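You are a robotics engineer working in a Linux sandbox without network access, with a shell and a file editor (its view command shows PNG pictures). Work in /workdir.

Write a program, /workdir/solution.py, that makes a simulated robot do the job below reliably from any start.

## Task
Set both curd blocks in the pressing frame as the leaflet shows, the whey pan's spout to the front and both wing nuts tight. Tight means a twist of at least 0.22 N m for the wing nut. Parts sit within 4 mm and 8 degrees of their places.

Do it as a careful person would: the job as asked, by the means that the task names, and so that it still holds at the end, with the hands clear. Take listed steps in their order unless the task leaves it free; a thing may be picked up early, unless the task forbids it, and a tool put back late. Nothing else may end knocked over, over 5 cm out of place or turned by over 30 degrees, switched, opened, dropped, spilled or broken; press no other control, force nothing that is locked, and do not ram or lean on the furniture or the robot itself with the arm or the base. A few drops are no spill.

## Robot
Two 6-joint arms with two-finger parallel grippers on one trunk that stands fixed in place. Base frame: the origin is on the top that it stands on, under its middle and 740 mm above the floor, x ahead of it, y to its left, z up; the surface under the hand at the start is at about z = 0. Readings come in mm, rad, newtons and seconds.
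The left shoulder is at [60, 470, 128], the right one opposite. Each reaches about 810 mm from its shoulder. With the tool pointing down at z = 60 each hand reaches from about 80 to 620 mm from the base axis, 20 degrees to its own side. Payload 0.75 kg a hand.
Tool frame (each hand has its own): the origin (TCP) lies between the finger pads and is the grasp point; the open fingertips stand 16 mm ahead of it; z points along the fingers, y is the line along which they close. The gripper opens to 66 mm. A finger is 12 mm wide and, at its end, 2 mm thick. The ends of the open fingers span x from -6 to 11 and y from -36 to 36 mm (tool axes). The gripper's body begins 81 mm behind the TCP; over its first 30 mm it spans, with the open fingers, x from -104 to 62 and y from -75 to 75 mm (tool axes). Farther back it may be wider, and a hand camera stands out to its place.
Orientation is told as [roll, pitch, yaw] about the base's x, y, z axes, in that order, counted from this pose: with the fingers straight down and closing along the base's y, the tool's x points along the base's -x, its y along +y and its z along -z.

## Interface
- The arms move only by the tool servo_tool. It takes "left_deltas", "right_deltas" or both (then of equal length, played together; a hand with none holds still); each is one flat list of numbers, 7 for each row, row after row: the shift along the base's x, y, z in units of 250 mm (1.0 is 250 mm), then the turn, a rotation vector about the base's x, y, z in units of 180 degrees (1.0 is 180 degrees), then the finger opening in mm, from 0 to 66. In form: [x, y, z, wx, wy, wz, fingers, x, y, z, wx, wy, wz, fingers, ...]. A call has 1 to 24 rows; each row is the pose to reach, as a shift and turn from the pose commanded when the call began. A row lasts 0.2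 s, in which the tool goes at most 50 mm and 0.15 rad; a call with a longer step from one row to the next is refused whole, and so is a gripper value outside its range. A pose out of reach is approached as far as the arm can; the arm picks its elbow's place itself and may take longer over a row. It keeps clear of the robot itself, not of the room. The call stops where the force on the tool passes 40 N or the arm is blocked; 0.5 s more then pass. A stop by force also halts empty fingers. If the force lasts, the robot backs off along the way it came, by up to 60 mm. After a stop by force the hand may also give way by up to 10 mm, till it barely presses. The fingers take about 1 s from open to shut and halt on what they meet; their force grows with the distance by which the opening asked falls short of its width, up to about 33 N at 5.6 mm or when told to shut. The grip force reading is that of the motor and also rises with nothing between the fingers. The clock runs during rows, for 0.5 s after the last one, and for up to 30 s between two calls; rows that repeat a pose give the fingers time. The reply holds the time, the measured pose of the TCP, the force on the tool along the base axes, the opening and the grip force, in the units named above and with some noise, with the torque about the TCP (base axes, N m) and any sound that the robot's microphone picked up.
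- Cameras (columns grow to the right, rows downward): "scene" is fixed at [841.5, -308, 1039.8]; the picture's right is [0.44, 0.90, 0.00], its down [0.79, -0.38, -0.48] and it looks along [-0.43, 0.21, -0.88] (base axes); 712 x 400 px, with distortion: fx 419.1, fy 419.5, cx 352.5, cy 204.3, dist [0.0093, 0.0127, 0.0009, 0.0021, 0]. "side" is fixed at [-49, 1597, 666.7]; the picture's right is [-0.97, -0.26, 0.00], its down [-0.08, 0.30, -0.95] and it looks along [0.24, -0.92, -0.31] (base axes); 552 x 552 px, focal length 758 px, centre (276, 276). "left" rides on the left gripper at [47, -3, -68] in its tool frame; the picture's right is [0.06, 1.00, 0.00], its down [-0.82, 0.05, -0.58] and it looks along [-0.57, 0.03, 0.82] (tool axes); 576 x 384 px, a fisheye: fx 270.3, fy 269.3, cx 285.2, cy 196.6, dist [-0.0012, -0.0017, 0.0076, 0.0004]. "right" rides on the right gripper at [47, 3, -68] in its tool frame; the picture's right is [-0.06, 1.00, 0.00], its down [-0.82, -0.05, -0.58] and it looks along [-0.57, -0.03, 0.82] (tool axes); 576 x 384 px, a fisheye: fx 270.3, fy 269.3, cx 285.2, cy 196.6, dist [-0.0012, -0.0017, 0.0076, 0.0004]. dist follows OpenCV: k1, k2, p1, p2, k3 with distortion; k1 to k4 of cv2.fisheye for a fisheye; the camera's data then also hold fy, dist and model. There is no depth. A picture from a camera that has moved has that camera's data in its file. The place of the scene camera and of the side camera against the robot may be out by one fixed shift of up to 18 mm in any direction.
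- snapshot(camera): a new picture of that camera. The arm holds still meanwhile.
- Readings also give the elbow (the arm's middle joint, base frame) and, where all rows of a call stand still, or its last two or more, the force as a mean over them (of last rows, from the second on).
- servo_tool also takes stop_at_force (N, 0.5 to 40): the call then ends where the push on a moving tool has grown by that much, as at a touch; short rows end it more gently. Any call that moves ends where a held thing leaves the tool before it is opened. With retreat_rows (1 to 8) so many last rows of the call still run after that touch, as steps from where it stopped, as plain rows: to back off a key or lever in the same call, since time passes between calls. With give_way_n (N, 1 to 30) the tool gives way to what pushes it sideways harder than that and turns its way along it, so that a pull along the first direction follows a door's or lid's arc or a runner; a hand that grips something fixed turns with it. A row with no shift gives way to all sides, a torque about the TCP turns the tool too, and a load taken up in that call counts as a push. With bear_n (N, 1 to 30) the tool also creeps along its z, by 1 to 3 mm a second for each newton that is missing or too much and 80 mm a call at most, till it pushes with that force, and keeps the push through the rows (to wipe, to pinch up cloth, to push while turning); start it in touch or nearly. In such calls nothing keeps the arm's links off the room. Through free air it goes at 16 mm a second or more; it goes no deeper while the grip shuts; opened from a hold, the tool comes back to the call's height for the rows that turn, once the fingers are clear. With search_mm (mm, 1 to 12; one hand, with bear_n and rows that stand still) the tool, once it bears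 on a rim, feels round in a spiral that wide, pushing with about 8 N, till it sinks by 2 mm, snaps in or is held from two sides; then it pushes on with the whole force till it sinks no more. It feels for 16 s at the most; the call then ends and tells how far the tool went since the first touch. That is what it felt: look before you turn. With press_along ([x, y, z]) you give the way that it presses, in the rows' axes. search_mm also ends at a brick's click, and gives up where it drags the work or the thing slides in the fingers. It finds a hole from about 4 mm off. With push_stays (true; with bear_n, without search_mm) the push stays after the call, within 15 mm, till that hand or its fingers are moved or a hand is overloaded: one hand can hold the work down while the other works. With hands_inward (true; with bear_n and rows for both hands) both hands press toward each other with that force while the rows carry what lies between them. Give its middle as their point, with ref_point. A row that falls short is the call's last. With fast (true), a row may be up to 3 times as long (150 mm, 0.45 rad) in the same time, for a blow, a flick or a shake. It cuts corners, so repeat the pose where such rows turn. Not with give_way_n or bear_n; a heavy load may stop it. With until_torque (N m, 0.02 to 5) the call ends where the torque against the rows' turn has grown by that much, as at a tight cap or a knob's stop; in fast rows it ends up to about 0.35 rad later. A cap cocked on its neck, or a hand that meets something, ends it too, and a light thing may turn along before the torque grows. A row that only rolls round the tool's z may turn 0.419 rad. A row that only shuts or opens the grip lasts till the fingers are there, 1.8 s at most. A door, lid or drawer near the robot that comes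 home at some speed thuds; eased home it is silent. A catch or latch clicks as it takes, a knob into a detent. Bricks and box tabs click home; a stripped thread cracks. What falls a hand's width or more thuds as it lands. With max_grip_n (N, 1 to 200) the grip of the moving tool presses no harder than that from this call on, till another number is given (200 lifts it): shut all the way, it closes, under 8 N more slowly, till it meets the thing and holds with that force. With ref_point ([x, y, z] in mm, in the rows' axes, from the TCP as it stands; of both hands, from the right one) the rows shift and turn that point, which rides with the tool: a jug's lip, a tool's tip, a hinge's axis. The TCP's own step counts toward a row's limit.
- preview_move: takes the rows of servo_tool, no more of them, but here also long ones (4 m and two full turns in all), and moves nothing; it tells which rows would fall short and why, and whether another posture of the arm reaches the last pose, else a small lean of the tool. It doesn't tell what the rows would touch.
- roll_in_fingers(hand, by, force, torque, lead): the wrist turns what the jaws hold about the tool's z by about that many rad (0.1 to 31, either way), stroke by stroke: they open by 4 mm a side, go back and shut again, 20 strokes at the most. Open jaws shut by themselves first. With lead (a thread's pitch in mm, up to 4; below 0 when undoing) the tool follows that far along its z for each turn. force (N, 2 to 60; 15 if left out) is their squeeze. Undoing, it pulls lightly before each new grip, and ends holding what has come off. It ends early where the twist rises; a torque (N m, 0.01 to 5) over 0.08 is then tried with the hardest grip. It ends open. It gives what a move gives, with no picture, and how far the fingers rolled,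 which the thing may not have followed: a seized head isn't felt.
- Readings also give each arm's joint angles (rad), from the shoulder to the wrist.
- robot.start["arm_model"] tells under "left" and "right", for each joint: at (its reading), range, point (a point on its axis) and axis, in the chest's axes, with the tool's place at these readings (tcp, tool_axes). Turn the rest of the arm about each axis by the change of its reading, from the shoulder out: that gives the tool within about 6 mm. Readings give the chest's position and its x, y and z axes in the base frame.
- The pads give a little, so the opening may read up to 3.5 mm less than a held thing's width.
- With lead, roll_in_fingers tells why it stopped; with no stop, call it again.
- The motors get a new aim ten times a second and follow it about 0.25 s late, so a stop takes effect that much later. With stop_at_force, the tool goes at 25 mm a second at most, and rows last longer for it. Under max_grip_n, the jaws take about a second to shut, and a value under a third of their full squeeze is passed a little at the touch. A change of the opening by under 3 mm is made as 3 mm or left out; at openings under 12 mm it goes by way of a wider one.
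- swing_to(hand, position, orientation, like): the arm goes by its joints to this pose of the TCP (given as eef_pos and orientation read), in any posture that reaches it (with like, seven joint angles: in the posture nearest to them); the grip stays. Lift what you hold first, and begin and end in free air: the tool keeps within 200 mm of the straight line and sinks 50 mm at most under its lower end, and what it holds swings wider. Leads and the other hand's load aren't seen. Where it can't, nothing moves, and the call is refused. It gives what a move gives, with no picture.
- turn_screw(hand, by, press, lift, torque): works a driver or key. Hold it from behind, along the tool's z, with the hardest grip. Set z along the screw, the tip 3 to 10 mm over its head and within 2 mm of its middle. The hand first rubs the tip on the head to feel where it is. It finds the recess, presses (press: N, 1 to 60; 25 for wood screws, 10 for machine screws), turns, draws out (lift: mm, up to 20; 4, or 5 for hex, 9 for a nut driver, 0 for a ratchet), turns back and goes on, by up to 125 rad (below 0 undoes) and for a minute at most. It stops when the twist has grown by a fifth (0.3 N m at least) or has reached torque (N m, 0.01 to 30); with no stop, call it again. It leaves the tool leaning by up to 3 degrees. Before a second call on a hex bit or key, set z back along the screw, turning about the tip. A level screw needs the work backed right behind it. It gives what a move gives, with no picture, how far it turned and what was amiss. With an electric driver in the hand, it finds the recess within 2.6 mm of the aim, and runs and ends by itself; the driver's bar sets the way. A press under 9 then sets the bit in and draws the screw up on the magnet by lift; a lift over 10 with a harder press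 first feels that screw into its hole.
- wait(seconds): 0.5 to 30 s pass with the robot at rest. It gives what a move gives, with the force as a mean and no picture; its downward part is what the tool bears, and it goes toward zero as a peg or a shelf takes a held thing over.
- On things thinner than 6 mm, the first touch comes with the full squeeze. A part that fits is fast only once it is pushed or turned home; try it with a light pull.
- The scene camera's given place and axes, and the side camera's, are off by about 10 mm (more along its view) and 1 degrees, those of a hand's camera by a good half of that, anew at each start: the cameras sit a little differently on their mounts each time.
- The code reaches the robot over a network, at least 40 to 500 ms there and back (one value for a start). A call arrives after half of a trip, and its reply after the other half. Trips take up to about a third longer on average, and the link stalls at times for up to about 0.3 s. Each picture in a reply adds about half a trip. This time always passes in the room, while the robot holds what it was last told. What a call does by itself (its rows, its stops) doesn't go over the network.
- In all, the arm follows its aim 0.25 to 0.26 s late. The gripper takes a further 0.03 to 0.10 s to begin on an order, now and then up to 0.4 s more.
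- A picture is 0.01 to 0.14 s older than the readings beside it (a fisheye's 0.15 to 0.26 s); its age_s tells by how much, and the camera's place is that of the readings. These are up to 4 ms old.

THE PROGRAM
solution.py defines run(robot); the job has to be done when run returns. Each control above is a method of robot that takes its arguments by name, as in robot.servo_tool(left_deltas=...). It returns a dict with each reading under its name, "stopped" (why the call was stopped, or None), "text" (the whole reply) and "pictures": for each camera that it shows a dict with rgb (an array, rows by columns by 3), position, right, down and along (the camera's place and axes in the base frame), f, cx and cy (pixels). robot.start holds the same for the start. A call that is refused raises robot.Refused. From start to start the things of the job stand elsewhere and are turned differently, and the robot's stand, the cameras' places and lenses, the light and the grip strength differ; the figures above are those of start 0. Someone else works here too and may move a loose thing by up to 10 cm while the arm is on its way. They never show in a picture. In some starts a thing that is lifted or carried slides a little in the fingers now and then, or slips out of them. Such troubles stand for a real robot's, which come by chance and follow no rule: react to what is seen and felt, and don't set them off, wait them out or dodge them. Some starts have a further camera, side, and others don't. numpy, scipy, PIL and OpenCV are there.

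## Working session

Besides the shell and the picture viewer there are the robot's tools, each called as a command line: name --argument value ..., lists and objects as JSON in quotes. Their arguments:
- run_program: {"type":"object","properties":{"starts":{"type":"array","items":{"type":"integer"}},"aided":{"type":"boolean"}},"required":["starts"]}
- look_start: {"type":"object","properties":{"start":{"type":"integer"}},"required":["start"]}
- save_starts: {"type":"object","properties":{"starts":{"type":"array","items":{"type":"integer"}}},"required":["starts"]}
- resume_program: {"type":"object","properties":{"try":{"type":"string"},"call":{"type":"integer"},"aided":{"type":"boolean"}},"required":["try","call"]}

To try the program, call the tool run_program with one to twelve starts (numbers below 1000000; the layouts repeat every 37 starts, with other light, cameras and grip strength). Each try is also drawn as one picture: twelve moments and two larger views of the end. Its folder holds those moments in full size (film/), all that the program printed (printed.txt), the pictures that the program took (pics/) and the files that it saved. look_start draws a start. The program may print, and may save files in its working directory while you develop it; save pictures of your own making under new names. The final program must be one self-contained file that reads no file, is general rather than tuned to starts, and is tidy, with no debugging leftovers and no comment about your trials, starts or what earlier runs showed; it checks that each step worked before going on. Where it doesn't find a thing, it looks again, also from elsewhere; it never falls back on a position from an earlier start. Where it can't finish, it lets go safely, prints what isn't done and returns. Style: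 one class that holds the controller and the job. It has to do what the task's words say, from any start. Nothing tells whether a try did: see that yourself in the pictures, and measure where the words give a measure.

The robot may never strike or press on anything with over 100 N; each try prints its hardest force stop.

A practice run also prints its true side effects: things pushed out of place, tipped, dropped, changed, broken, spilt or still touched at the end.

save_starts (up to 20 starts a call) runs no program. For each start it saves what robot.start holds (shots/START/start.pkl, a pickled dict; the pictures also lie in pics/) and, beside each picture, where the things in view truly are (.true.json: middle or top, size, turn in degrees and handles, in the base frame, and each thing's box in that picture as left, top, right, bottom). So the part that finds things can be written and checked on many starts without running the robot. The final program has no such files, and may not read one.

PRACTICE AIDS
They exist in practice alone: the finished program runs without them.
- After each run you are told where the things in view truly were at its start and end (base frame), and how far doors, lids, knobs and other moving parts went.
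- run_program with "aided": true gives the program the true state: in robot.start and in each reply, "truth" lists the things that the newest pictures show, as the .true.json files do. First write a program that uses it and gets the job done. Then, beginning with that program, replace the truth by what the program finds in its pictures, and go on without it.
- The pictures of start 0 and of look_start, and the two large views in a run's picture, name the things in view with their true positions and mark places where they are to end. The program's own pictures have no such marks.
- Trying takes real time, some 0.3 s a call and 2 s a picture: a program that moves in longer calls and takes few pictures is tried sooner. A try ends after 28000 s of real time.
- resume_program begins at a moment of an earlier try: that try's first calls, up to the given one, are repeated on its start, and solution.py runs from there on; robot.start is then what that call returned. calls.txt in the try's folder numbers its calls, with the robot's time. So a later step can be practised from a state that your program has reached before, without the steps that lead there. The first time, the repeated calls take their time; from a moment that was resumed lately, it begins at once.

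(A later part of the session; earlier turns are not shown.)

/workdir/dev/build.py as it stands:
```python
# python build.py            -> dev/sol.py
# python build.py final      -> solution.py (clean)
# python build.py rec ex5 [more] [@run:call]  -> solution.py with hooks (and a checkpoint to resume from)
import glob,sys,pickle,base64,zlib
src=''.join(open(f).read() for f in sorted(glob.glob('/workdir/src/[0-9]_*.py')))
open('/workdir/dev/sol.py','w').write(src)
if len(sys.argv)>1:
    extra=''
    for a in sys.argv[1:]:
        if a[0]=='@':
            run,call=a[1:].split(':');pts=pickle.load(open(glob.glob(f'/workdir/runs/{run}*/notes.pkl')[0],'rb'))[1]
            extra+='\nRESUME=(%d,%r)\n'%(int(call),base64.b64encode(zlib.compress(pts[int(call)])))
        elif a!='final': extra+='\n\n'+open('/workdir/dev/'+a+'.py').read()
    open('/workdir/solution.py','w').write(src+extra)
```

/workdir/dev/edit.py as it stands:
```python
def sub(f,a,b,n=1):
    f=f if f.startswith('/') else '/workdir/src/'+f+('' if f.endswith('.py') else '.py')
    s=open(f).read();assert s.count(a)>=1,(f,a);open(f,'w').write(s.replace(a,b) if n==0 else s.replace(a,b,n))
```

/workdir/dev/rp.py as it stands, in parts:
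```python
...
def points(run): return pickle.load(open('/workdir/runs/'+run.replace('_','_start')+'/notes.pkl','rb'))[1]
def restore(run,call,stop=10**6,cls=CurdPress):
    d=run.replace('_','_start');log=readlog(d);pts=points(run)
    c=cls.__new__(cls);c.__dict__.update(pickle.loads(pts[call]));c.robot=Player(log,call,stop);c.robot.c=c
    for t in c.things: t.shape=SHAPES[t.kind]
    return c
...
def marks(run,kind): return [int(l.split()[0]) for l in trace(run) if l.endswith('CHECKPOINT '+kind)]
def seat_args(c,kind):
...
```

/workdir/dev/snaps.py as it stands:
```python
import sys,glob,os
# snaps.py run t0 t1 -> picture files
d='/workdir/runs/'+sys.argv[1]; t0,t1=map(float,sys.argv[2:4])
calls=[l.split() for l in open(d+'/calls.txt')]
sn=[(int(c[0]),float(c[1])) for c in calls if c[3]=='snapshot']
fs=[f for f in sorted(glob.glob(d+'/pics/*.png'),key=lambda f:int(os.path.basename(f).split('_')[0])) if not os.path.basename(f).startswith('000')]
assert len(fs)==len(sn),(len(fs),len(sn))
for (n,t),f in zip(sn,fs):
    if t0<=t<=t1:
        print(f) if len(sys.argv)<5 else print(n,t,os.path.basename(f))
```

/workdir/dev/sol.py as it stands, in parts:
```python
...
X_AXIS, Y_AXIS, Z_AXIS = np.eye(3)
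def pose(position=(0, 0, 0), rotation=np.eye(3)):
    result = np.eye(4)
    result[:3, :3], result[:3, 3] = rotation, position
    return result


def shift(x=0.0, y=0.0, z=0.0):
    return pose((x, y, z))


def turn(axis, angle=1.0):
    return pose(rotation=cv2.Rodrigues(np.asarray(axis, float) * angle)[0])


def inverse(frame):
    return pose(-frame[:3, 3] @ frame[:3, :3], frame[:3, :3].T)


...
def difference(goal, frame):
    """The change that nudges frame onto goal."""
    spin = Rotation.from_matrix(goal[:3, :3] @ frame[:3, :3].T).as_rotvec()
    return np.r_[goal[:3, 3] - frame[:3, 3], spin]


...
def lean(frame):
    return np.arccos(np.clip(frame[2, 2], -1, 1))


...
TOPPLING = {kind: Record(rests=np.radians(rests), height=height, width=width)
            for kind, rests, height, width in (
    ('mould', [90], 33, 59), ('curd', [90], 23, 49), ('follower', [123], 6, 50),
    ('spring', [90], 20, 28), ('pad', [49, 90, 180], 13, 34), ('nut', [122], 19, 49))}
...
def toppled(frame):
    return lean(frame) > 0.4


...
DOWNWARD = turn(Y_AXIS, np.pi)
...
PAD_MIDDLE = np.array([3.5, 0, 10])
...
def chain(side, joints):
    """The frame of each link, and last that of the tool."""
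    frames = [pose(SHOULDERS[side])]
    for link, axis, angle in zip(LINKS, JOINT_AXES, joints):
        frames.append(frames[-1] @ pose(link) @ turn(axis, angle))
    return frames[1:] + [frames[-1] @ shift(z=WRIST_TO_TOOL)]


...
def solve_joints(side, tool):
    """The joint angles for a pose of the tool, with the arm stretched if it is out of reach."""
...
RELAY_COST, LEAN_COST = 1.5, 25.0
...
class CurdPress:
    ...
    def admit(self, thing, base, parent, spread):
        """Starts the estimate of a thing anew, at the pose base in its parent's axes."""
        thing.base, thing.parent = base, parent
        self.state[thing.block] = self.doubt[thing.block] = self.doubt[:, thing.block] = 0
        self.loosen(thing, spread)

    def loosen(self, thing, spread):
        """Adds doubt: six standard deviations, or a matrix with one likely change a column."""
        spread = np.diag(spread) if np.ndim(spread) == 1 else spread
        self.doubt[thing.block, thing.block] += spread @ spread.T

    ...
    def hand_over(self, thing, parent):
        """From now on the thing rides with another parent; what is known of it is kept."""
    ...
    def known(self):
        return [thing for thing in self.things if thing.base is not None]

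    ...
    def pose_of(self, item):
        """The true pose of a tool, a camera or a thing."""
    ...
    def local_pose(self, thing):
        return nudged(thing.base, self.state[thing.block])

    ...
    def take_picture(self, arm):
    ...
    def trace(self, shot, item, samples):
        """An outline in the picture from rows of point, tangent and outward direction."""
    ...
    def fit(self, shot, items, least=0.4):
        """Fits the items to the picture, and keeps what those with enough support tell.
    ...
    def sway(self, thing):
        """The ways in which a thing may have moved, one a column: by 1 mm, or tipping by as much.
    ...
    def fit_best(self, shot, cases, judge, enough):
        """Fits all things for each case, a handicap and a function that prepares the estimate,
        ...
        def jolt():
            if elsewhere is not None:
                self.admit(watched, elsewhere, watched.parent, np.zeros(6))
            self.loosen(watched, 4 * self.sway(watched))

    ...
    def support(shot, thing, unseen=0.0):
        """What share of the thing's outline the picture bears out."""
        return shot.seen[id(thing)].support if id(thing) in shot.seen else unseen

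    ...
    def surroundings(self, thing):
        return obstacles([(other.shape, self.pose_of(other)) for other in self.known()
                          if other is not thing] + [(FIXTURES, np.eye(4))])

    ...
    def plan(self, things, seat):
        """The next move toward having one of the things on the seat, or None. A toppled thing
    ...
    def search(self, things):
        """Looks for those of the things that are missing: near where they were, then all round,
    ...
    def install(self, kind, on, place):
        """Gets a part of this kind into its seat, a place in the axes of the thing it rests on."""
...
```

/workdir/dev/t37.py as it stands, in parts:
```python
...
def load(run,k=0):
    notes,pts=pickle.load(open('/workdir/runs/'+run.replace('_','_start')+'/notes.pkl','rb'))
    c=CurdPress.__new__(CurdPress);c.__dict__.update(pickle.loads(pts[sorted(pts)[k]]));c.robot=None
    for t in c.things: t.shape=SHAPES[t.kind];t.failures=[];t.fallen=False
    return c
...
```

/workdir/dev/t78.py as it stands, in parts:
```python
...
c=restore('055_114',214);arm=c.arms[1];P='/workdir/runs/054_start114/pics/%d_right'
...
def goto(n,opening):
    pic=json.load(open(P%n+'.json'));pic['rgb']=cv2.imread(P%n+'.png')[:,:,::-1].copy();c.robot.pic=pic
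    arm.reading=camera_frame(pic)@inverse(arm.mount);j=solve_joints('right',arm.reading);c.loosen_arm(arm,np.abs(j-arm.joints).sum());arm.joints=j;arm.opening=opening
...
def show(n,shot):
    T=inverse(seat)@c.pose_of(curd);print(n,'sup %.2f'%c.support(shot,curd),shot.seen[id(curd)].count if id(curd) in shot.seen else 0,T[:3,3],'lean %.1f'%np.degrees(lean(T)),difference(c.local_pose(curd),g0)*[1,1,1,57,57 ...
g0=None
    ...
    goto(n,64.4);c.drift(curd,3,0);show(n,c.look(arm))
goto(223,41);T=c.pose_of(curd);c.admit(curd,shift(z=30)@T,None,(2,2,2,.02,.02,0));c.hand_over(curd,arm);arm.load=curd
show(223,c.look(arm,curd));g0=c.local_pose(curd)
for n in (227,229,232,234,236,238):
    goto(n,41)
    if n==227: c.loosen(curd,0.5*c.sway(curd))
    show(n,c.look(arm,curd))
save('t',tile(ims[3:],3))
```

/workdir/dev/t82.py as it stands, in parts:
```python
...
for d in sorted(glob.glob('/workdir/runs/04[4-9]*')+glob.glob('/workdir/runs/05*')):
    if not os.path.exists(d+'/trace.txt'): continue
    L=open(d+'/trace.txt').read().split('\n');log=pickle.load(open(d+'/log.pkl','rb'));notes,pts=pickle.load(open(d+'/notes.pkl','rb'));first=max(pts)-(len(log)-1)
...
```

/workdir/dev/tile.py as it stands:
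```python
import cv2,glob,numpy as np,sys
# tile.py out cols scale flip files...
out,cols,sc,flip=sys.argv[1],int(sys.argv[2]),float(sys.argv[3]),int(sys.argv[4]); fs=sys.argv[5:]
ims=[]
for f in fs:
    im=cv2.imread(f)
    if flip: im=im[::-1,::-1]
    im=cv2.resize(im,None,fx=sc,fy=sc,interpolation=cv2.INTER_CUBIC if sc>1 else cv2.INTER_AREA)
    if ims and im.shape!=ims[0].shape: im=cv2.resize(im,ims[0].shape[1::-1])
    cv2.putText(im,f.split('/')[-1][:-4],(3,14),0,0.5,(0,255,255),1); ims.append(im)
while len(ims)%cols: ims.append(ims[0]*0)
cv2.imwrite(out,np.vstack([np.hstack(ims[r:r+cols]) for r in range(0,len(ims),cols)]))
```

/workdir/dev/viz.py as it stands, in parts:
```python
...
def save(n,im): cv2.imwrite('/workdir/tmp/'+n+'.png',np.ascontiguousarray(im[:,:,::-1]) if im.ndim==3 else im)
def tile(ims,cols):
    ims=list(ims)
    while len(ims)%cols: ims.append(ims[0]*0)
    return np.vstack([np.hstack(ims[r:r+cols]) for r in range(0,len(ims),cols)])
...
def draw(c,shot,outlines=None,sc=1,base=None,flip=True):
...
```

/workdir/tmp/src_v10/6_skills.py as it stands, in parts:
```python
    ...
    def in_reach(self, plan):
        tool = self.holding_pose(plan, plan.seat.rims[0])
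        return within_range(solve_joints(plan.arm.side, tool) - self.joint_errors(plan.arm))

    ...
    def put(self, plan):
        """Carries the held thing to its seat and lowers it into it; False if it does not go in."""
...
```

```bash
cd /workdir; for f in runs/0[3-5]*/trace.txt; do awk -v f=$f '/DROP/{d=NR} /left the tool/{t=NR} /LOST/{ if (NR-t<3 && NR-d>3) print f, $0}' $f; done | sed 's/runs\///; s/\/trace.txt//; s/  */ /g; s/\[ /[/; s/\]//' | awk '{print $4, int($NF)}' | sort | uniq -c | awk '{printf "%s:%s(x%s) ", $2,$3,$1}'; echo; cat src/7_nuts.py
```

```text
bar:200(x1) curd:124(x1) curd:194(x1) curd:228(x1) curd:34(x1) curd:70(x1) follower:29(x1) follower:32(x1) follower:56(x1) guide:31(x1) guide:73(x1) mould:115(x1) mould:120(x1) mould:31(x1) mould:32(x1) mould:33(x1) mould:60(x1) mould:90(x1) mould:92(x1) nut:101(x1) nut:102(x1) nut:29(x3) nut:92(x1) pad:31(x1) pan:31(x1) pan:32(x2) spring:30(x1) spring:32(x1) spring:79(x1) 

    # ------------------------------------------------------------ the wing nuts

    def catch_thread(self, plan):
        """Turns the held nut onto its stud; True if it then withstands a light pull."""
        arm, nut, seat = plan.arm, plan.thing, plan.seat

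        def screw(angle, drop, **options):
            stud, grip = self.seat_pose(seat), inverse(self.local_pose(nut))
            top = stud @ shift(z=drop) @ turn(Z_AXIS, heading(inverse(stud) @ self.pose_of(nut)))
            path = [nearest_posture(arm.side, top @ turn(Z_AXIS, -part * angle), grip)
                    for part in np.linspace(0, 1, 25)]
            return self.travel(arm, (path, 8), hold=2, touching=True, **options)

        start = arm.joints[5]
        if screw(STROKE_END - start, seat.drop - 0.5, until_torque=0.15):
            screw(start - arm.joints[5] - 0.3, 0)
            return False
        pulled = nearest_posture(arm.side, shift(z=4.5) @ self.pose_of(nut),
                                 inverse(self.local_pose(nut)))
        self.glide(arm, chain(arm.side, pulled)[6], 3, hold=2, touching=True)
        self.loosen(nut, np.c_[self.sway(nut), (0, 0, 0, 0, 0, 0.15)])
        self.look(arm, nut)
        caught = self.off_seat(nut, seat)[1] < 1.5
        if caught:
            self.relax(arm)
        return caught

    def stroke(self, arm, step):
        """Turns the fork on by step a row; True if the nut is tight before the stroke's end."""
        tight = False
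        if self.roll(arm, STROKE_END, FORK_OPENING, step, until_torque=0.12):
            for _ in range(14):
                self.roll(arm, solve_joints(arm.side, arm.aim)[5] + 0.03, FORK_OPENING)
                tight = -arm.torque @ arm.reading[:3, 2] > TIGHT_TWIST
                if tight:
                    break
            self.roll(arm, arm.joints[5] - 0.15, FORK_OPENING)
        self.set_fingers(arm, FULL_OPENING)
        return tight

    def tighten(self, nut):
        """Runs the nut down its stud, half a turn a stroke, until it is tight on the bar."""
        arm, stud = nut.arm, shift(0, np.sign(nut.base[1, 3]) * STUD_Y)

        def follow_nut(turned):
            rest = self.local_pose(nut)
            place = stud @ shift(z=rest[2, 3] - PITCH * turned / (2 * np.pi))
            for doubt in (0.15, 0.6):
                self.admit(nut, place @ turn(Z_AXIS, heading(rest) - turned), self.frame,
                           (0.3, 0.3, 0.4, 0.003, 0.003, doubt))
                if self.support(self.look(arm), nut) > 0.65:
                    break
            return self.local_pose(nut)[2, 3] - BAR_TOP

        def goal(height=APPROACH):
            joints = nearest_posture(arm.side, shift(z=height) @ self.pose_of(nut) @ FORK)
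            joints[5] = wrapped(joints[5] + STROKE_END - ACROSS, np.pi) - STROKE_END + ACROSS
            return chain(arm.side, joints)[6]

        self.park(self.other(arm))
        arm.fingers, nut.tight = FULL_OPENING, False
        if not any(self.go(arm, goal(), hold=2) for _ in range(3)):
            raise Stuck('a wing nut cannot be reached')
        gap = follow_nut(0)
        for _ in range(24):
            start = solve_joints(arm.side, goal(0))[5] - self.joint_errors(arm)[5]
            self.roll(arm, start, FULL_OPENING)
            self.settle(arm, lambda: goal(0), 1.5, 1.5, 3)
            self.relax(arm)
            tight = self.stroke(arm, 0.39 if gap > 2.5 else 0.08)
            gap = follow_nut(max(arm.joints[5] - start - FORK_PLAY, 0))
            if tight and gap < 2:
                self.lift(arm, APPROACH)
                nut.tight = True
                return
        raise Stuck('a wing nut does not get tight')
```

```bash
cd /workdir; awk '{if (p!="") {d=$2-p}; p=$2; print $0, d}' runs/054_start119/calls.txt | grep -n swing_to | head -30; wc -l runs/054_start119/calls.txt; ls runs/054_start119/film
```

```text
1:1 0.9 s swing_to 
4:4 5.0 s swing_to 1.2
270:270 522.4 s swing_to 1.3
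427:427 823.9 s swing_to 0.9
568:568 1102.3 s swing_to 1.3
591:591 1159.9 s swing_to 0.9
671:671 1314.4 s swing_to 1.2
779:779 1533.2 s swing_to 1.3
797:797 1570.0 s swing_to 1.3
799:799 1573.6 s swing_to 1.1
800 runs/054_start119/calls.txt
00_0s.png
01_60s.png
02_98s.png
03_168s.png
04_243s.png
05_388s.png
06_538s.png
07_781s.png
08_914s.png
09_1131s.png
10_1327s.png
11_1579s.png
```

```bash
cd /workdir/dev; cat > t83.py <<'E'
import glob,re,numpy as np
n=0
for f in sorted(glob.glob('/workdir/runs/0[2-5]*/trace.txt')):
    L=open(f).read().split('\n');fr=None;d=-9;t=-9;n+=1
    for i,l in enumerate(L):
        m=re.match(r'\d+ frame \[(.*?)\]',l)
        if m: fr=np.array(m[1].split(),float)
        if 'DROP' in l: d=i
        if 'left the tool' in l: t=i
        if ' TAKE ' in l: tk=l
        m=re.match(r'(\d+) LOST (\w+) \[(.*?)\]',l)
        if m and i-t<3 and i-d>3 and fr is not None:
            p=np.array(m[3].split(),float);s=re.findall(r'\[(.*?)\]',tk);src=np.array(s[-1].split(),float) if s else p
            if p[2]>40: print(f.split('/')[3],m[1],m[2],'rel frame',(p[:2]-fr).round(),'z %.0f'%p[2],'from src %.0f'%np.linalg.norm(p[:2]-src[:2]),open(f.replace('trace','printed')).read().strip().replace('\n',' ')[-70:])
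print(n)
E
python t83.py
```

```text
022_start20 107 mould rel frame [ -44. -194.] z 103 from src 125 ring, pad, pad, nut, nut. Wing nuts not tight: 2. calls 292 cpu 58 4 0
031_start38 204 curd rel frame [ 22. -63.] z 195 from src 170 calls 737 cpu 88 15 2
031_start42 417 nut rel frame [ -94. -197.] z 102 from src 4 calls 717 cpu 90 15 2
035_start43 426 nut rel frame [-209.  -94.] z 102 from src 1 calls 743 cpu 92 15 2
038_start53 70 guide rel frame [ 45. 242.] z 73 from src 0 calls 687 cpu 70 15 2
038_start63 195 curd rel frame [ 14. -62.] z 228 from src 183 calls 776 cpu 94 15 2
040_start93 102 mould rel frame [ 151. -265.] z 90 from src 2 calls 756 cpu 85 15 2
045_start77 418 bar rel frame [51. 40.] z 201 from src 180 eat. Not in place: nut. Wing nuts not tight: 1. calls 813 cpu 151 14 1
045_start77 653 nut rel frame [-173.  -62.] z 92 from src 4 eat. Not in place: nut. Wing nuts not tight: 1. calls 813 cpu 151 14 1
046_start17 284 mould rel frame [-206.  103.] z 120 from src 164 ing, pad, pad, nut, nut. Wing nuts not tight: 2. calls 363 cpu 167 3 0
046_start28 202 mould rel frame [-229. -124.] z 116 from src 2 calls 1058 cpu 179 15 2
046_start3 245 mould rel frame [ -56. -318.] z 61 from src 4 calls 1004 cpu 134 15 2
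048_start9 159 curd rel frame [  69. -287.] z 70 from src 3 calls 779 cpu 84 15 2
048_start9 260 follower rel frame [-98. 282.] z 57 from src 2 calls 779 cpu 84 15 2
049_start11 98 mould rel frame [126.  12.] z 92 from src 4 calls 905 cpu 143 15 2
049_start11 343 spring rel frame [ 126. -176.] z 79 from src 1 calls 905 cpu 143 15 2
049_start14 228 curd rel frame [  62. -179.] z 125 from src 74 calls 870 cpu 123 15 2
137
```

```bash
cd /workdir; python dev/snaps.py 054_start119 490 530 v;python dev/snaps.py 054_start119 800 830 v; python dev/snaps.py 054_start119 1080 1170 v; sed -n '262,272p;420,428p;560,570p;585,592p' runs/054_start119/calls.txt | tr '\n' ';'
```

```text
256 492.6 296_right.png
259 497.2 299_right.png
265 506.9 306_right.png
269 521.1 310_left.png
272 525.0 313_left.png
418 807.2 467_right.png
420 810.5 469_right.png
424 817.8 473_right.png
429 826.7 479_right.png
567 1101.0 622_right.png
571 1109.6 626_right.png
573 1117.2 628_right.png
575 1120.7 630_right.png
582 1138.9 638_right.png
584 1144.9 640_right.png
586 1149.5 642_right.png
593 1162.7 649_right.png
595 1169.6 651_right.png
262 502.4 s servo_tool;263 503.9 s servo_tool;264 506.7 s servo_tool;265 506.9 s snapshot;266 513.4 s servo_tool;267 515.1 s servo_tool;268 520.9 s servo_tool;269 521.1 s snapshot;270 522.4 s swing_to;271 524.7 s servo_tool;272 525.0 s snapshot;420 810.5 s snapshot;421 813.3 s servo_tool;422 815.0 s servo_tool;423 817.5 s servo_tool;424 817.8 s snapshot;425 821.1 s servo_tool;426 823.0 s servo_tool;427 823.9 s swing_to;428 826.5 s servo_tool;560 1092.9 s servo_tool;561 1094.1 s servo_tool;562 1095.2 s servo_tool;563 1096.3 s servo_tool;564 1097.5 s servo_tool;565 1098.6 s servo_tool;566 1100.7 s servo_tool;567 1101.0 s snapshot;568 1102.3 s swing_to;569 1104.8 s servo_tool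;570 1109.3 s servo_tool;585 1149.3 s servo_tool;586 1149.5 s snapshot;587 1152.9 s servo_tool;588 1154.9 s servo_tool;589 1157.0 s servo_tool;590 1159.0 s servo_tool;591 1159.9 s swing_to;592 1162.4 s servo_tool;
```

```bash
cd /workdir; P=runs/054_start119/pics; python dev/tile.py tmp/t.png 4 0.7 1 $P/299_right.png $P/306_right.png $P/310_left.png $P/313_left.png $P/467_right.png $P/469_right.png $P/473_right.png $P/479_right.png $P/638_right.png $P/640_right.png $P/642_right.png $P/649_right.png; sed -n '428,440p;592,600p' runs/054_start119/calls.txt | tr '\n' ';'
```

```text
428 826.5 s servo_tool;429 826.7 s snapshot;430 831.0 s servo_tool;431 831.2 s snapshot;432 837.1 s servo_tool;433 837.4 s snapshot;434 840.4 s servo_tool;435 840.6 s snapshot;436 843.4 s servo_tool;437 845.1 s servo_tool;438 847.7 s servo_tool;439 847.9 s snapshot;440 853.9 s servo_tool;592 1162.4 s servo_tool;593 1162.7 s snapshot;594 1169.4 s servo_tool;595 1169.6 s snapshot;596 1174.0 s servo_tool;597 1174.2 s snapshot;598 1177.0 s servo_tool;599 1178.9 s servo_tool;600 1181.4 s servo_tool;
```

View /workdir/tmp/t.png

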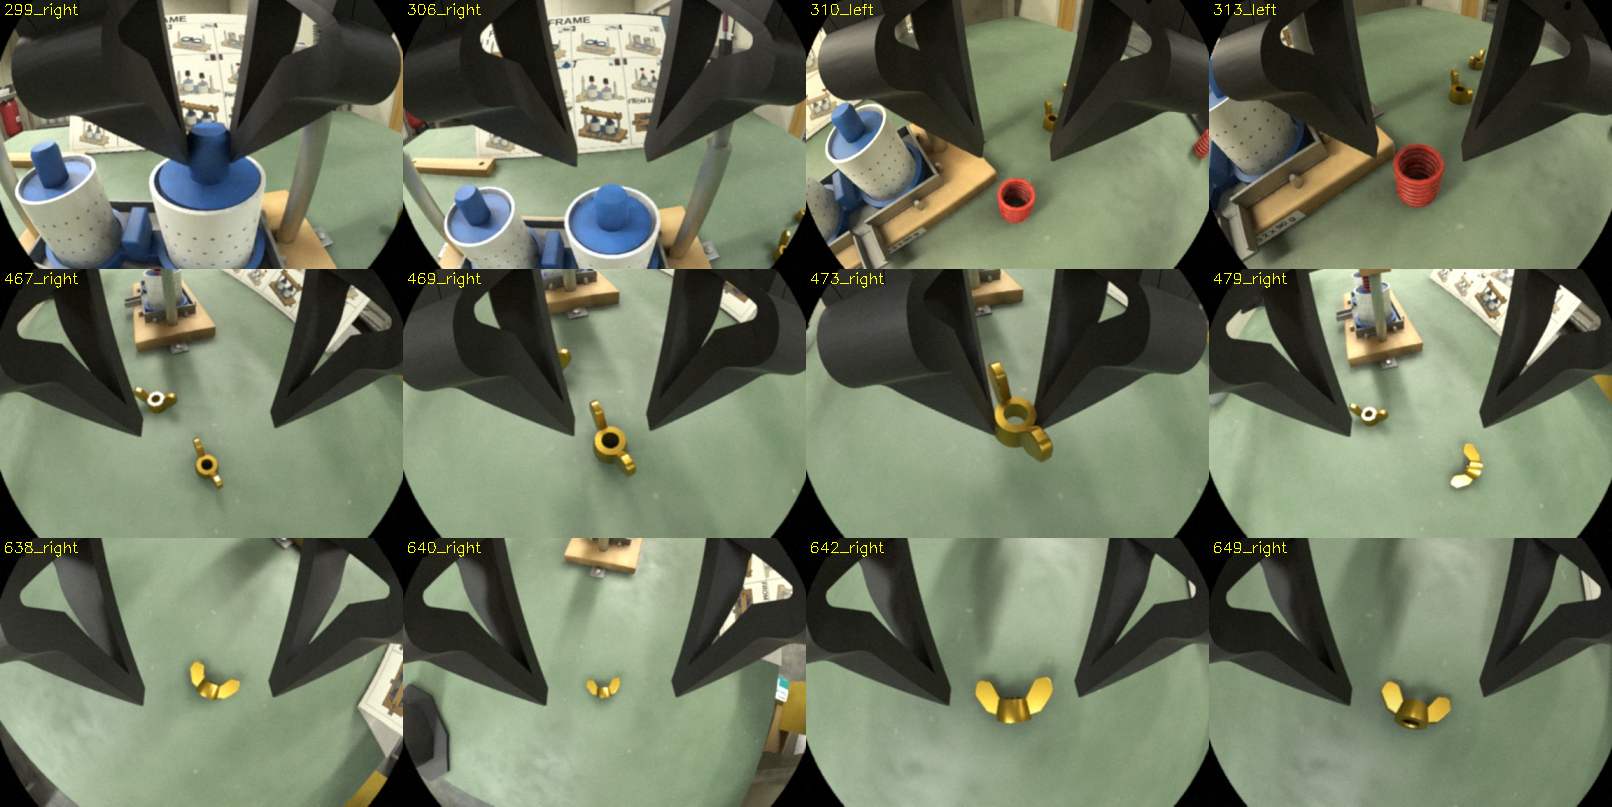

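```bash
cd /workdir/dev; cat edit.py; cat > /tmp/e.py <<'E'
import sys;sys.path.insert(0,'/workdir/dev')
from edit import sub
sub('5_plan','''    def stance(self, arm, thing, frame, grip, heights, around, limit):
        """The best turn of the thing, among those that look alike, for the hand to work at these
        heights over its pose. Gives its cost and that turn, or None if it exceeds the limit."""
''','''    @staticmethod
    def tipping(arm, grip, first, last):
        """How far a thing in this grip leans midway between two poses of the tool."""
        midway = (solve_joints(arm.side, first) + solve_joints(arm.side, last)) / 2
        return lean(chain(arm.side, midway)[6] @ inverse(grip.tool))

    def stance(self, arm, thing, frame, grip, heights, around, limit, source=None):
        """The best turn of the thing, among those that look alike, for the hand to work at these
        heights over its pose. Gives its cost and that turn, or None if it exceeds the limit.
        A curd, which swings in its light grip, is to stay upright on its way from the source."""
''')
sub('5_plan','''                options.append((cost, angle, tool))
''','''                if thing.kind == 'curd' and source is not None and not toppled(source):
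                    cost += 5 * max(self.tipping(arm, grip, source @ grip.tool, tool) - SWING, 0)
                options.append((cost, angle, tool))
''')
sub('5_plan','''                                        limit - base - cost)
''','''                                        limit - base - cost, source @ turn(Z_AXIS, start))
''')
sub('3_sight','''RELAY_COST, LEAN_COST = 1.5, 25.0
''','''RELAY_COST, LEAN_COST = 1.5, 25.0

# A thing that has swung farther than this in the fingers is put down and taken anew.
SWING = 0.3
''')
sub('3_sight','''        A watched thing may have been jolted, or, if the fit is much better, lie at the pose
        elsewhere. Otherwise, where nothing fits, the arm may be other than believed."""
''','''        A watched thing may have been jolted, or, if the fit is much better, lie at the pose
        elsewhere; a held curd may have swung about the pads. Otherwise, where nothing fits, the
        arm may be other than believed."""
''')
sub('3_sight','''        def jolt():
            if elsewhere is not None:
                self.admit(watched, elsewhere, watched.parent, np.zeros(6))
            self.loosen(watched, 4 * self.sway(watched))
''','''        def jolt(place=elsewhere):
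            if place is not None:
                self.admit(watched, place, watched.parent, np.zeros(6))
            self.loosen(watched, 4 * self.sway(watched))
''')
sub('3_sight','''            self.fit_best(shot, cases, lambda''','''            if watched is arm.load and watched.kind == 'curd':
                held = shift(*-PAD_MIDDLE) @ self.local_pose(watched)
                cases += [(0.15, functools.partial(jolt, shift(*PAD_MIDDLE) @ swing @ held))
                          for swing in (turn(Y_AXIS, k * SWING) for k in (-2, -1, 1, 2))]
            self.fit_best(shot, cases, lambda''')
sub('1_helpers','import itertools\n','import functools\nimport itertools\n')
sub('6_skills','''            return self.in_reach(plan)

        plan.aside''','''            swung = difference(self.local_pose(thing) @ plan.grip.tool, np.eye(4))[3:]
            return np.linalg.norm(swung) < SWING and self.in_reach(plan)

        plan.aside''')
sub('6_skills','''        thing = arm.load
        grip = Record(tool=inverse(self.local_pose(thing)), opening=arm.grip.opening)
        around = self.surroundings(thing)
        rest = -max(lean(grip.tool @ DOWNWARD) - 1, 0) * (thing.kind in TOPPLING)
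''','''        thing, around = arm.load, self.surroundings(arm.load)
        rest = -max(lean(self.local_pose(thing).T @ DOWNWARD) - 1, 0) * (thing.kind in TOPPLING)
''')
sub('6_skills','''            end = self.stance(arm, thing, seat.place, grip, (drop, drop + 15), around, 5)[1]
            if end is not None and self.put(Record(thing=thing, arm=arm, seat=seat, end=end)):
''','''            grip = Record(tool=inverse(self.local_pose(thing)), opening=arm.grip.opening)
            end = self.stance(arm, thing, seat.place, grip, (drop, drop + 15), around, 5)[1]
            if end is not None and self.put(
                    Record(thing=thing, arm=arm, grip=grip, seat=seat, end=end)):
''')
E
python /tmp/e.py; python build.py; grep -n "rest = -max" -B3 -A12 ../src/6_skills.py
```

```text
def sub(f,a,b,n=1):
    f=f if f.startswith('/') else '/workdir/src/'+f+('' if f.endswith('.py') else '.py')
    s=open(f).read();assert s.count(a)>=1,(f,a);open(f,'w').write(s.replace(a,b) if n==0 else s.replace(a,b,n))
346-        that if the fingertips are in the way."""
347-        self.park(self.other(arm))
348-        thing, around = arm.load, self.surroundings(arm.load)
349:        rest = -max(lean(self.local_pose(thing).T @ DOWNWARD) - 1, 0) * (thing.kind in TOPPLING)
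350-        for drop, seat in itertools.product(
351-                (0, 3, 8), itertools.islice(self.free_seats(thing, rest), 20)):
352-            seat.rims, seat.drop = [drop], drop
353-            grip = Record(tool=inverse(self.local_pose(thing)), opening=arm.grip.opening)
354-            end = self.stance(arm, thing, seat.place, grip, (drop, drop + 15), around, 5)[1]
355-            if end is not None and self.put(
356-                    Record(thing=thing, arm=arm, grip=grip, seat=seat, end=end)):
357-                self.release(arm, seat)
358-                return
359-        raise Stuck(f'there is no place to put the {thing.kind} down')
```

```bash
cd /workdir/dev; python - <<'E'
from edit import sub
sub('6_skills','''        rest = -max(lean(self.local_pose(thing).T @ DOWNWARD) - 1, 0) * (thing.kind in TOPPLING)
''','''        rest = -max(lean(DOWNWARD @ self.local_pose(thing)) - 1, 0) * (thing.kind in TOPPLING)
''')
import glob,re,numpy as np,collections
R=collections.defaultdict(list)
for f in sorted(glob.glob('/workdir/runs/04[4-9]*/trace.txt')+glob.glob('/workdir/runs/05*/trace.txt')):
    L=open(f).read().split('\n')
    for i,l in enumerate(L):
        m=re.search(r'(\d+) look (\w) (?:ERR \[.*?\] )?(\w+) sup ([\d.]+) rel \[(.*?)\] lean ([\d.]+).* inhand \[(.*?)\] \[(.*?)\]',l)
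        if m and ' PUT ' in L[i-1]: R[m[3]].append((round(np.linalg.norm(np.array(m[8].split(),float)),1),f.split('/')[3],m[1]))
for k,v in R.items(): print(k,len(v),sorted(v)[-3:])
E
python build.py
cat > t84.py <<'E'
import sys
src=open('t78.py').read()
for op in (38,40,42,44):
    print('opening',op);exec(src.replace('goto(223,41)','goto(223,%d)'%op).replace('goto(n,41)','goto(n,%d)'%op).replace("print(n,'sup","n>220 and print(n,'sup").replace('(227,229,232,234,236,238)','(227,229,232)').replace('ims[3:],3','ims[2:],4'))
E
python t84.py
```

```text
pan 38 [(np.float64(2.2), '049_start23', '39'), (np.float64(2.2), '049_start6', '53'), (np.float64(2.3), '049_start19', '39')]
guide 46 [(np.float64(3.0), '046_start20', '132'), (np.float64(3.6), '046_start8', '123'), (np.float64(5.4), '045_start81', '145')]
mould 113 [(np.float64(2.0), '049_start14', '172'), (np.float64(3.1), '055_start117', '120'), (np.float64(3.6), '046_start20', '282')]
curd 81 [(np.float64(4.3), '046_start3', '372'), (np.float64(6.0), '049_start11', '201'), (np.float64(8.5), '046_start3', '406')]
follower 78 [(np.float64(3.7), '051_start6', '567'), (np.float64(3.8), '046_start24', '216'), (np.float64(4.0), '046_start8', '414')]
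spring 82 [(np.float64(3.8), '049_start11', '386'), (np.float64(4.1), '055_start119', '362'), (np.float64(5.0), '049_start19', '531')]
pad 84 [(np.float64(2.7), '055_start117', '341'), (np.float64(3.1), '047_start26', '350'), (np.float64(8.3), '046_start3', '623')]
bar 35 [(np.float64(0.8), '047_start7', '388'), (np.float64(0.8), '049_start14', '547'), (np.float64(1.0), '046_start14', '441')]
nut 105 [(np.float64(3.8), '048_start30', '517'), (np.float64(15.7), '045_start77', '703'), (np.float64(22.1), '045_start77', '803')]
opening 38
223 sup 0.78 106 [163.06 -41.5   11.14] lean 28.8 
227 sup 0.68 99 [ 20.63   1.93 186.41] lean 42.5 [ 7.26  0.74 -0.71 -1.39 13.78  0.13]
229 sup 0.69 101 [18.25  4.86 94.99] lean 39.1 [ 7.3   0.78 -0.87 -1.47 13.69  0.14]
232 sup 0.73 98 [16.69  4.61 83.7 ] lean 37.4 [ 7.29  0.79 -1.   -1.44 13.57  0.14]
opening 40
223 sup 0.81 110 [163.29 -43.09  12.56] lean 28.4 
227 sup 0.72 105 [ 20.33   1.51 185.19] lean 40.6 [ 6.9   0.49  2.15 -1.47 12.23  0.13]
229 sup 0.68 104 [17.88  4.45 93.74] lean 37.3 [ 6.92  0.52  2.06 -1.55 12.19  0.14]
232 sup 0.69 103 [16.28  4.19 82.39] lean 35.6 [ 6.91  0.54  1.98 -1.51 12.12  0.14]
opening 42
223 sup 0.73 117 [163.4  -41.88   6.77] lean 25.5 
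227 sup 0.74 108 [ 20.11   1.01 182.62] lean 38.0 [ 7.36  1.28 -1.31 -3.32 12.87  0.11]
229 sup 0.68 110 [17.5   3.97 91.17] lean 34.8 [ 7.44  1.32 -1.43 -3.4  12.92  0.12]
232 sup 0.71 107 [15.91  3.66 79.9 ] lean 33.2 [ 7.46  1.34 -1.51 -3.37 12.92  0.12]
opening 44
223 sup 0.75 119 [164.63 -41.84   3.89] lean 24.4 
227 sup 0.82 108 [ 19.53  -0.02 179.69] lean 34.5 [ 6.5   1.21 -1.79 -2.36 10.06 -0.19]
229 sup 0.75 111 [16.76  2.96 88.2 ] lean 31.4 [ 6.61  1.23 -1.87 -2.44 10.25 -0.2 ]
232 sup 0.75 108 [15.09  2.67 77.04] lean 29.8 [ 6.65  1.19 -2.01 -2.33 10.27 -0.17]
```

```bash
cd /workdir/dev; python look.py 055_114 223 227 s=2 crop=200,120,430,340 cols=2; cp ../tmp/look.png ../tmp/a.png; python - <<'E'
import cv2,numpy as np
a=cv2.imread('/workdir/tmp/a.png');b=[cv2.resize(cv2.imread('/workdir/runs/054_start114/pics/%d_right.png'%n)[::-1,::-1][120:340,200:430],None,fx=2,fy=2,interpolation=cv2.INTER_CUBIC) for n in (223,227)]
cv2.imwrite('/workdir/tmp/t.png',np.vstack([a,np.hstack(b)]))
E
cat ../runs/054_start114/pics/223_right.json; echo; cat ../runs/054_start114/pics/216_right.json; echo; sed -n 176,192p ../runs/054_start114/calls.txt | tr '\n' ';'
```

```text
{"position": [532.9, -45.7, 158.0], "right": [0.9579, -0.2869, -0.0029], "down": [-0.2851, -0.9531, 0.1014], "along": [-0.0318, -0.0963, -0.9948], "f": 270.3, "cx": 285.2, "cy": 196.6, "fy": 269.3, "dist": [-0.0012, -0.0017, 0.0076, 0.0004], "model": "fisheye", "age_s": 0.185}
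{"position": [533.8, -46.0, 157.2], "right": [0.956, -0.2934, -0.0036], "down": [-0.2919, -0.9518, 0.0939], "along": [-0.0311, -0.0887, -0.9956], "f": 270.3, "cx": 285.2, "cy": 196.6, "fy": 269.3, "dist": [-0.0012, -0.0017, 0.0076, 0.0004], "model": "fisheye", "age_s": 0.16}
176 320.0 s servo_tool;177 322.6 s servo_tool;178 322.7 s snapshot;179 331.0 s servo_tool;180 336.4 s servo_tool;181 336.5 s snapshot;182 339.0 s servo_tool;183 339.1 s snapshot;184 341.7 s servo_tool;185 343.2 s servo_tool;186 344.6 s servo_tool;187 347.8 s servo_tool;188 350.2 s servo_tool;189 350.3 s snapshot;190 356.1 s servo_tool;191 361.6 s servo_tool;192 364.8 s servo_tool;
```

View /workdir/tmp/t.png

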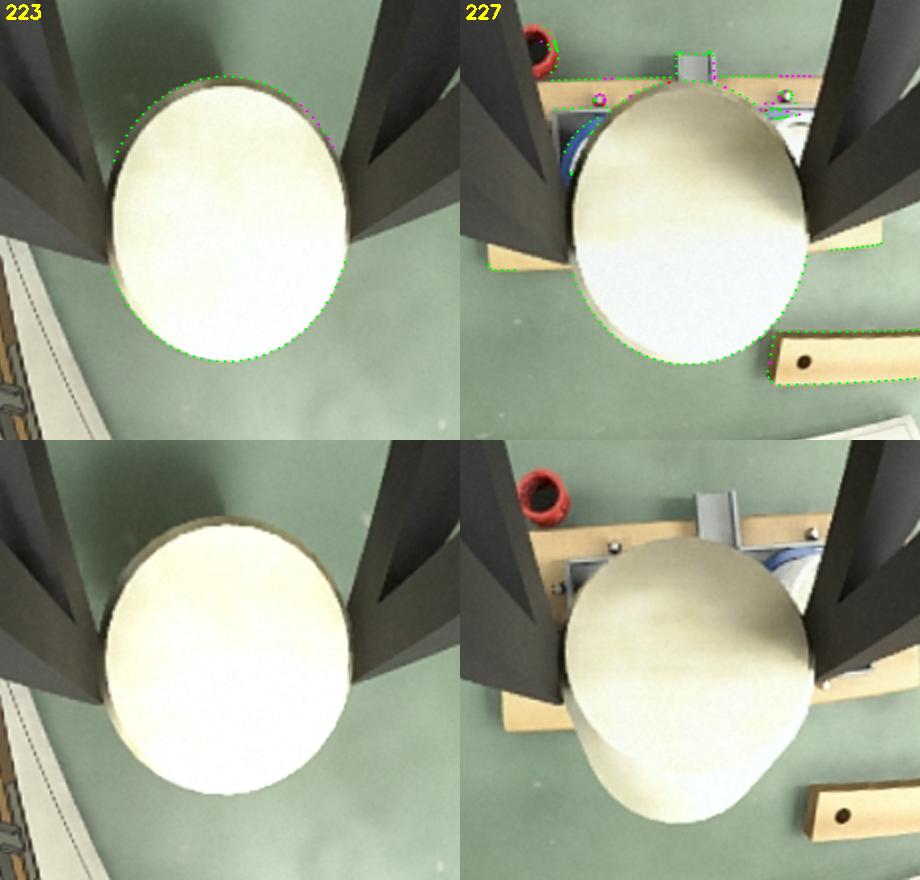

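```bash
cd /workdir/dev; cat > t85.py <<'E'
exec(open('t78.py').read().split('goto(223')[0])
notes=pickle.load(open('/workdir/runs/055_start114/notes.pkl','rb'))[0];n=notes[223];T=n['tool'];cur=min((p for k,p in n['poses'] if k=='curd'),key=lambda p:np.linalg.norm(p[:3,3]-T[:3,3]))
print('055 in hand',(inverse(T)@cur)[:3,3],'cam',(inverse(T)@n['cam'])[:3,3],n['cam'][:3,3])
goto(223,43);T=c.pose_of(curd);c.admit(curd,shift(z=30)@T,None,(2,2,2,.02,.02,0));c.hand_over(curd,arm);arm.load=curd
print('replay',c.local_pose(curd)[:3,3],c.local_pose(arm.camera)[:3,3],c.pose_of(arm.camera)[:3,3])
shot=c.take_picture(arm);ims=[]
for k in range(3):
    shot.seen={id(o.item):o for o in c.fit(shot,[t for t in c.known() if t is not c.leaflet])};print(c.support(shot,curd),c.local_pose(curd)[:3,3]);ims.append(draw(c,shot,sc=2)[200:700,380:900])
save('t',tile(ims,3))
E
python t85.py
```

```text
214 sup 1.00 60 [164.77 -58.63 -27.44] lean 0.2 
216 sup 1.00 73 [164.51 -58.67 -27.44] lean 0.2 
055 in hand [-16.66   0.18  44.65] cam [ 43.6   10.55 -73.85] [545.47 -56.33 163.47]
replay [-17.56   0.47  46.32] [ 43.6   10.55 -73.88] [545.1  -56.99 164.53]
0.45878186433211615 [-16.98  -1.38  46.89]
0.4613661835159081 [-16.78  -1.22  47.12]
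0.47586535025334015 [-16.59  -1.05  47.32]
```

View /workdir/tmp/t.png

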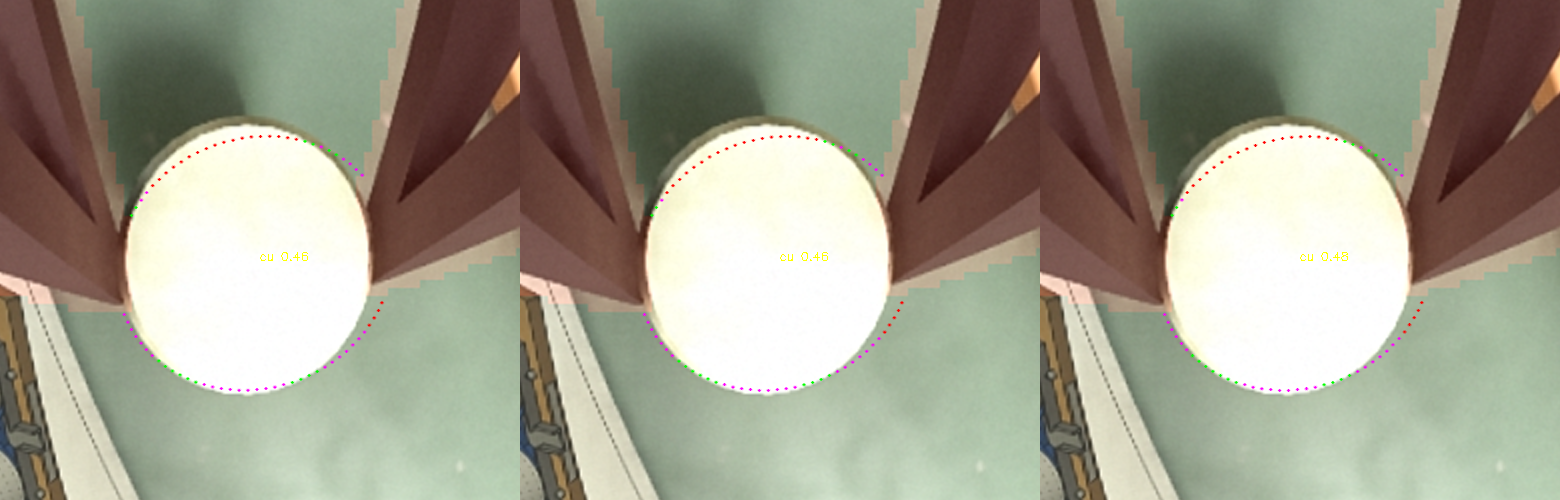

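```bash
cd /workdir/dev; python - <<'E'
from edit import sub
sub('/workdir/dev/t78.py',"T=c.pose_of(curd);c.admit(curd,shift(z=30)@T","y=c.pose_of(arm)[:3,1];T=shift(*c.pose_of(curd)[:3,3])@turn(Z_AXIS,np.arctan2(y[1],y[0])-np.pi/2);c.admit(curd,shift(z=30)@T")
E
python t84.py
```

```text
opening 38
223 sup 0.57 65 [163.08 -59.17   3.1 ] lean 0.4 
227 sup 0.82 87 [ -1.97  -5.36 177.93] lean 5.6 [ 2.34  3.77 -3.38 -2.4  -5.04 -1.52]
229 sup 0.85 97 [-4.02 -3.7  87.45] lean 8.5 [ 2.92  4.77 -2.79 -3.72 -4.01 -2.34]
232 sup 0.84 94 [-5.53 -4.34 76.72] lean 10.2 [ 3.07  5.08 -2.7  -4.21 -3.8  -2.65]
opening 40
223 sup 0.93 122 [163.05 -45.     8.41] lean 22.2 
227 sup 0.82 119 [ 17.67  -2.05 180.6 ] lean 25.8 [ 6.    3.88  2.12 -3.3   4.06 -0.24]
229 sup 0.81 119 [15.02  0.82 89.17] lean 22.7 [ 6.04  3.92  2.19 -3.66  4.29 -0.28]
232 sup 0.80 120 [13.35  0.51 77.87] lean 21.1 [ 6.04  3.95  2.18 -3.81  4.34 -0.3 ]
opening 42
223 sup 1.00 72 [163.14 -59.52   2.64] lean 1.1 
227 sup 0.98 116 [ 18.74  -2.27 178.06] lean 29.1 [20.6   0.29  7.07 -0.15 29.85 -0.04]
229 sup 0.93 118 [15.79  0.71 86.76] lean 25.8 [20.66  0.26  6.95 -0.09 29.82 -0.02]
232 sup 0.92 117 [14.09  0.37 75.5 ] lean 24.2 [20.67  0.28  6.91 -0.12 29.77 -0.03]
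opening 44
223 sup 1.00 73 [163.87 -59.05   1.9 ] lean 0.8 
227 sup 0.98 115 [ 19.17  -1.84 177.15] lean 30.4 [20.27 -0.74  7.11  0.85 30.13  0.22]
229 sup 0.94 121 [16.14  1.13 85.65] lean 27.1 [20.32 -0.74  7.07  0.87 30.09  0.22]
232 sup 0.95 117 [14.44  0.78 74.42] lean 25.5 [20.33 -0.74  7.04  0.88 30.06  0.22]
```

```bash
cd /workdir/dev; nproc; cat > t86.py <<'E'
from rp import *
import os,multiprocessing as mp
class C(CurdPress):
    def look(s,arm,watched=None,elsewhere=None):
        held=watched is not None and watched is arm.load and watched.kind=='curd';b=held and s.local_pose(watched)
        shot=super().look(arm,watched,elsewhere)
        if held: s.res.append((s.robot.i,round(s.support(shot,watched),2),round(np.degrees(np.linalg.norm(difference(s.local_pose(watched),b)[3:])),1)))
        return shot
def job(a):
    run,call,stop=a
    try:
        c=restore(run,call,stop,C);c.res=[]
    except Exception as e: return run,call,[],repr(e)
    err=''
    try: c.install('curd',*seat_args(c,'curd'))
    except Stop: err='stop'
    except Exception as e: err=repr(e)[:60]
    return run,call,c.res,err
J=[]
for d in sorted(glob.glob('/workdir/runs/04[6-9]*')+glob.glob('/workdir/runs/055*')):
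    run=d.split('/')[-1].replace('start','')
    if not os.path.exists(d+'/trace.txt'): continue
    P=sorted(points(run))
    for m in marks(run,'curd'): J.append((run,m,min(p for p in P if p>m)))
with mp.Pool(4) as p: R=p.map(job,J,1)
print(len(R),sum(len(r[2]) for r in R))
for r in R:
    bad=[x for x in r[2] if x[2]>7]
    if bad or r[3] not in('','stop'): print(r[0],r[1],bad,r[3],[x[1] for x in r[2]])
E
time OMP_NUM_THREADS=1 python t86.py
```

```text
2
40 214
046_1 169 [] AttributeError("'types.SimpleNamespace' object has no attrib []
046_1 205 [] AttributeError("'types.SimpleNamespace' object has no attrib []
046_14 153 [] AttributeError("'types.SimpleNamespace' object has no attrib []
046_14 174 [] AttributeError("'types.SimpleNamespace' object has no attrib []
046_20 350 [] AttributeError("'types.SimpleNamespace' object has no attrib []
046_20 394 [] AttributeError("'types.SimpleNamespace' object has no attrib []
046_24 149 [] AttributeError("'types.SimpleNamespace' object has no attrib []
046_24 185 [] AttributeError("'types.SimpleNamespace' object has no attrib []
046_28 346 [] AttributeError("'types.SimpleNamespace' object has no attrib []
046_28 395 [] AttributeError("'types.SimpleNamespace' object has no attrib []
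046_3 312 [] AttributeError("'types.SimpleNamespace' object has no attrib []
046_3 355 [] AttributeError("'types.SimpleNamespace' object has no attrib []
046_5 208 [] AttributeError("'types.SimpleNamespace' object has no attrib []
046_5 253 [] AttributeError("'types.SimpleNamespace' object has no attrib []
046_8 308 [] AttributeError("'types.SimpleNamespace' object has no attrib []
046_8 350 [] AttributeError("'types.SimpleNamespace' object has no attrib []
049_10 273 [(288, np.float64(0.19), np.float64(17.2)), (290, np.float64(0.42), np.float64(12.4)), (294, np.float64(1.0), np.float64(8.7)), (308, np.float64(0.94), np.float64(25.7)), (323, np.float64(0.42), np.float64(32.0)), (326, np.float64(0.43), np.float64(17.0))] KeyError('right') [np.float64(0.94), np.float64(0.01), np.float64(0.19), np.float64(0.42), np.float64(1.0), np.float64(0.0), np.float64(0.06), np.float64(0.35), np.float64(0.26), np.float64(0.94), np.float64(0.94), np.float64(0.92), np.float64(0.84), np.float64(0.88), np.float64(0.89), np.float64(0.42), np.float64(0.39), np.float64(0.43), np.float64(0.41)]
049_11 162 [(194, np.float64(0.98), np.float64(30.2)), (201, np.float64(0.95), np.float64(15.4)), (211, np.float64(0.58), np.float64(14.2))] stop [np.float64(0.99), np.float64(0.04), np.float64(0.05), np.float64(0.34), np.float64(0.89), np.float64(0.01), np.float64(0.01), np.float64(0.0), np.float64(0.37), np.float64(0.98), np.float64(0.7), np.float64(0.95), np.float64(0.94), np.float64(0.95), np.float64(0.94), np.float64(0.58), np.float64(0.57), np.float64(0.51)]
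049_17 227 [(244, np.float64(0.32), np.float64(17.2)), (248, np.float64(0.9), np.float64(13.5))]  [np.float64(0.97), np.float64(0.02), np.float64(0.09), np.float64(0.32), np.float64(0.9), np.float64(1.0), np.float64(1.0), np.float64(1.0), np.float64(1.0), np.float64(1.0), np.float64(0.96), np.float64(0.97), np.float64(0.98), np.float64(1.0)]
049_19 300 [(318, np.float64(0.28), np.float64(34.4)), (320, np.float64(0.97), np.float64(15.8)), (325, np.float64(0.89), np.float64(21.0)), (346, np.float64(0.48), np.float64(42.1))] stop [np.float64(1.0), np.float64(0.0), np.float64(0.07), np.float64(0.28), np.float64(0.97), np.float64(0.89), np.float64(0.72), np.float64(0.81), np.float64(0.85), np.float64(0.78), np.float64(0.94), np.float64(0.88), np.float64(0.96), np.float64(0.48)]
049_23 248 [(264, np.float64(0.32), np.float64(34.4)), (266, np.float64(0.68), np.float64(32.0)), (270, np.float64(0.72), np.float64(10.7)), (273, np.float64(0.97), np.float64(8.0))]  [np.float64(1.0), np.float64(0.01), np.float64(0.05), np.float64(0.32), np.float64(0.68), np.float64(0.72), np.float64(0.97), np.float64(0.98), np.float64(0.95), np.float64(0.95), np.float64(0.85), np.float64(0.92)]
049_27 167 [(194, np.float64(0.23), np.float64(34.4)), (207, np.float64(0.95), np.float64(14.1)), (217, np.float64(0.51), np.float64(21.4))] stop [np.float64(1.0), np.float64(0.0), np.float64(0.07), np.float64(0.05), np.float64(0.25), np.float64(0.96), np.float64(0.23), np.float64(0.36), np.float64(0.98), np.float64(0.78), np.float64(0.83), np.float64(0.95), np.float64(0.92), np.float64(0.93), np.float64(0.51), np.float64(0.45), np.float64(0.57)]
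049_5 276 [(292, np.float64(0.32), np.float64(17.2)), (298, np.float64(0.56), np.float64(7.5)), (303, np.float64(0.58), np.float64(14.4)), (314, np.float64(1.0), np.float64(11.8))] KeyError('right') [np.float64(0.96), np.float64(0.32), np.float64(0.08), np.float64(0.19), np.float64(0.56), np.float64(0.58), np.float64(0.57), np.float64(0.61), np.float64(0.58), np.float64(0.59), np.float64(1.0)]
055_114 214 [(223, np.float64(0.58), np.float64(9.3))] KeyError('left') [np.float64(0.58)]
real	1m40.162s
user	3m8.888s
sys	0m3.629s
```

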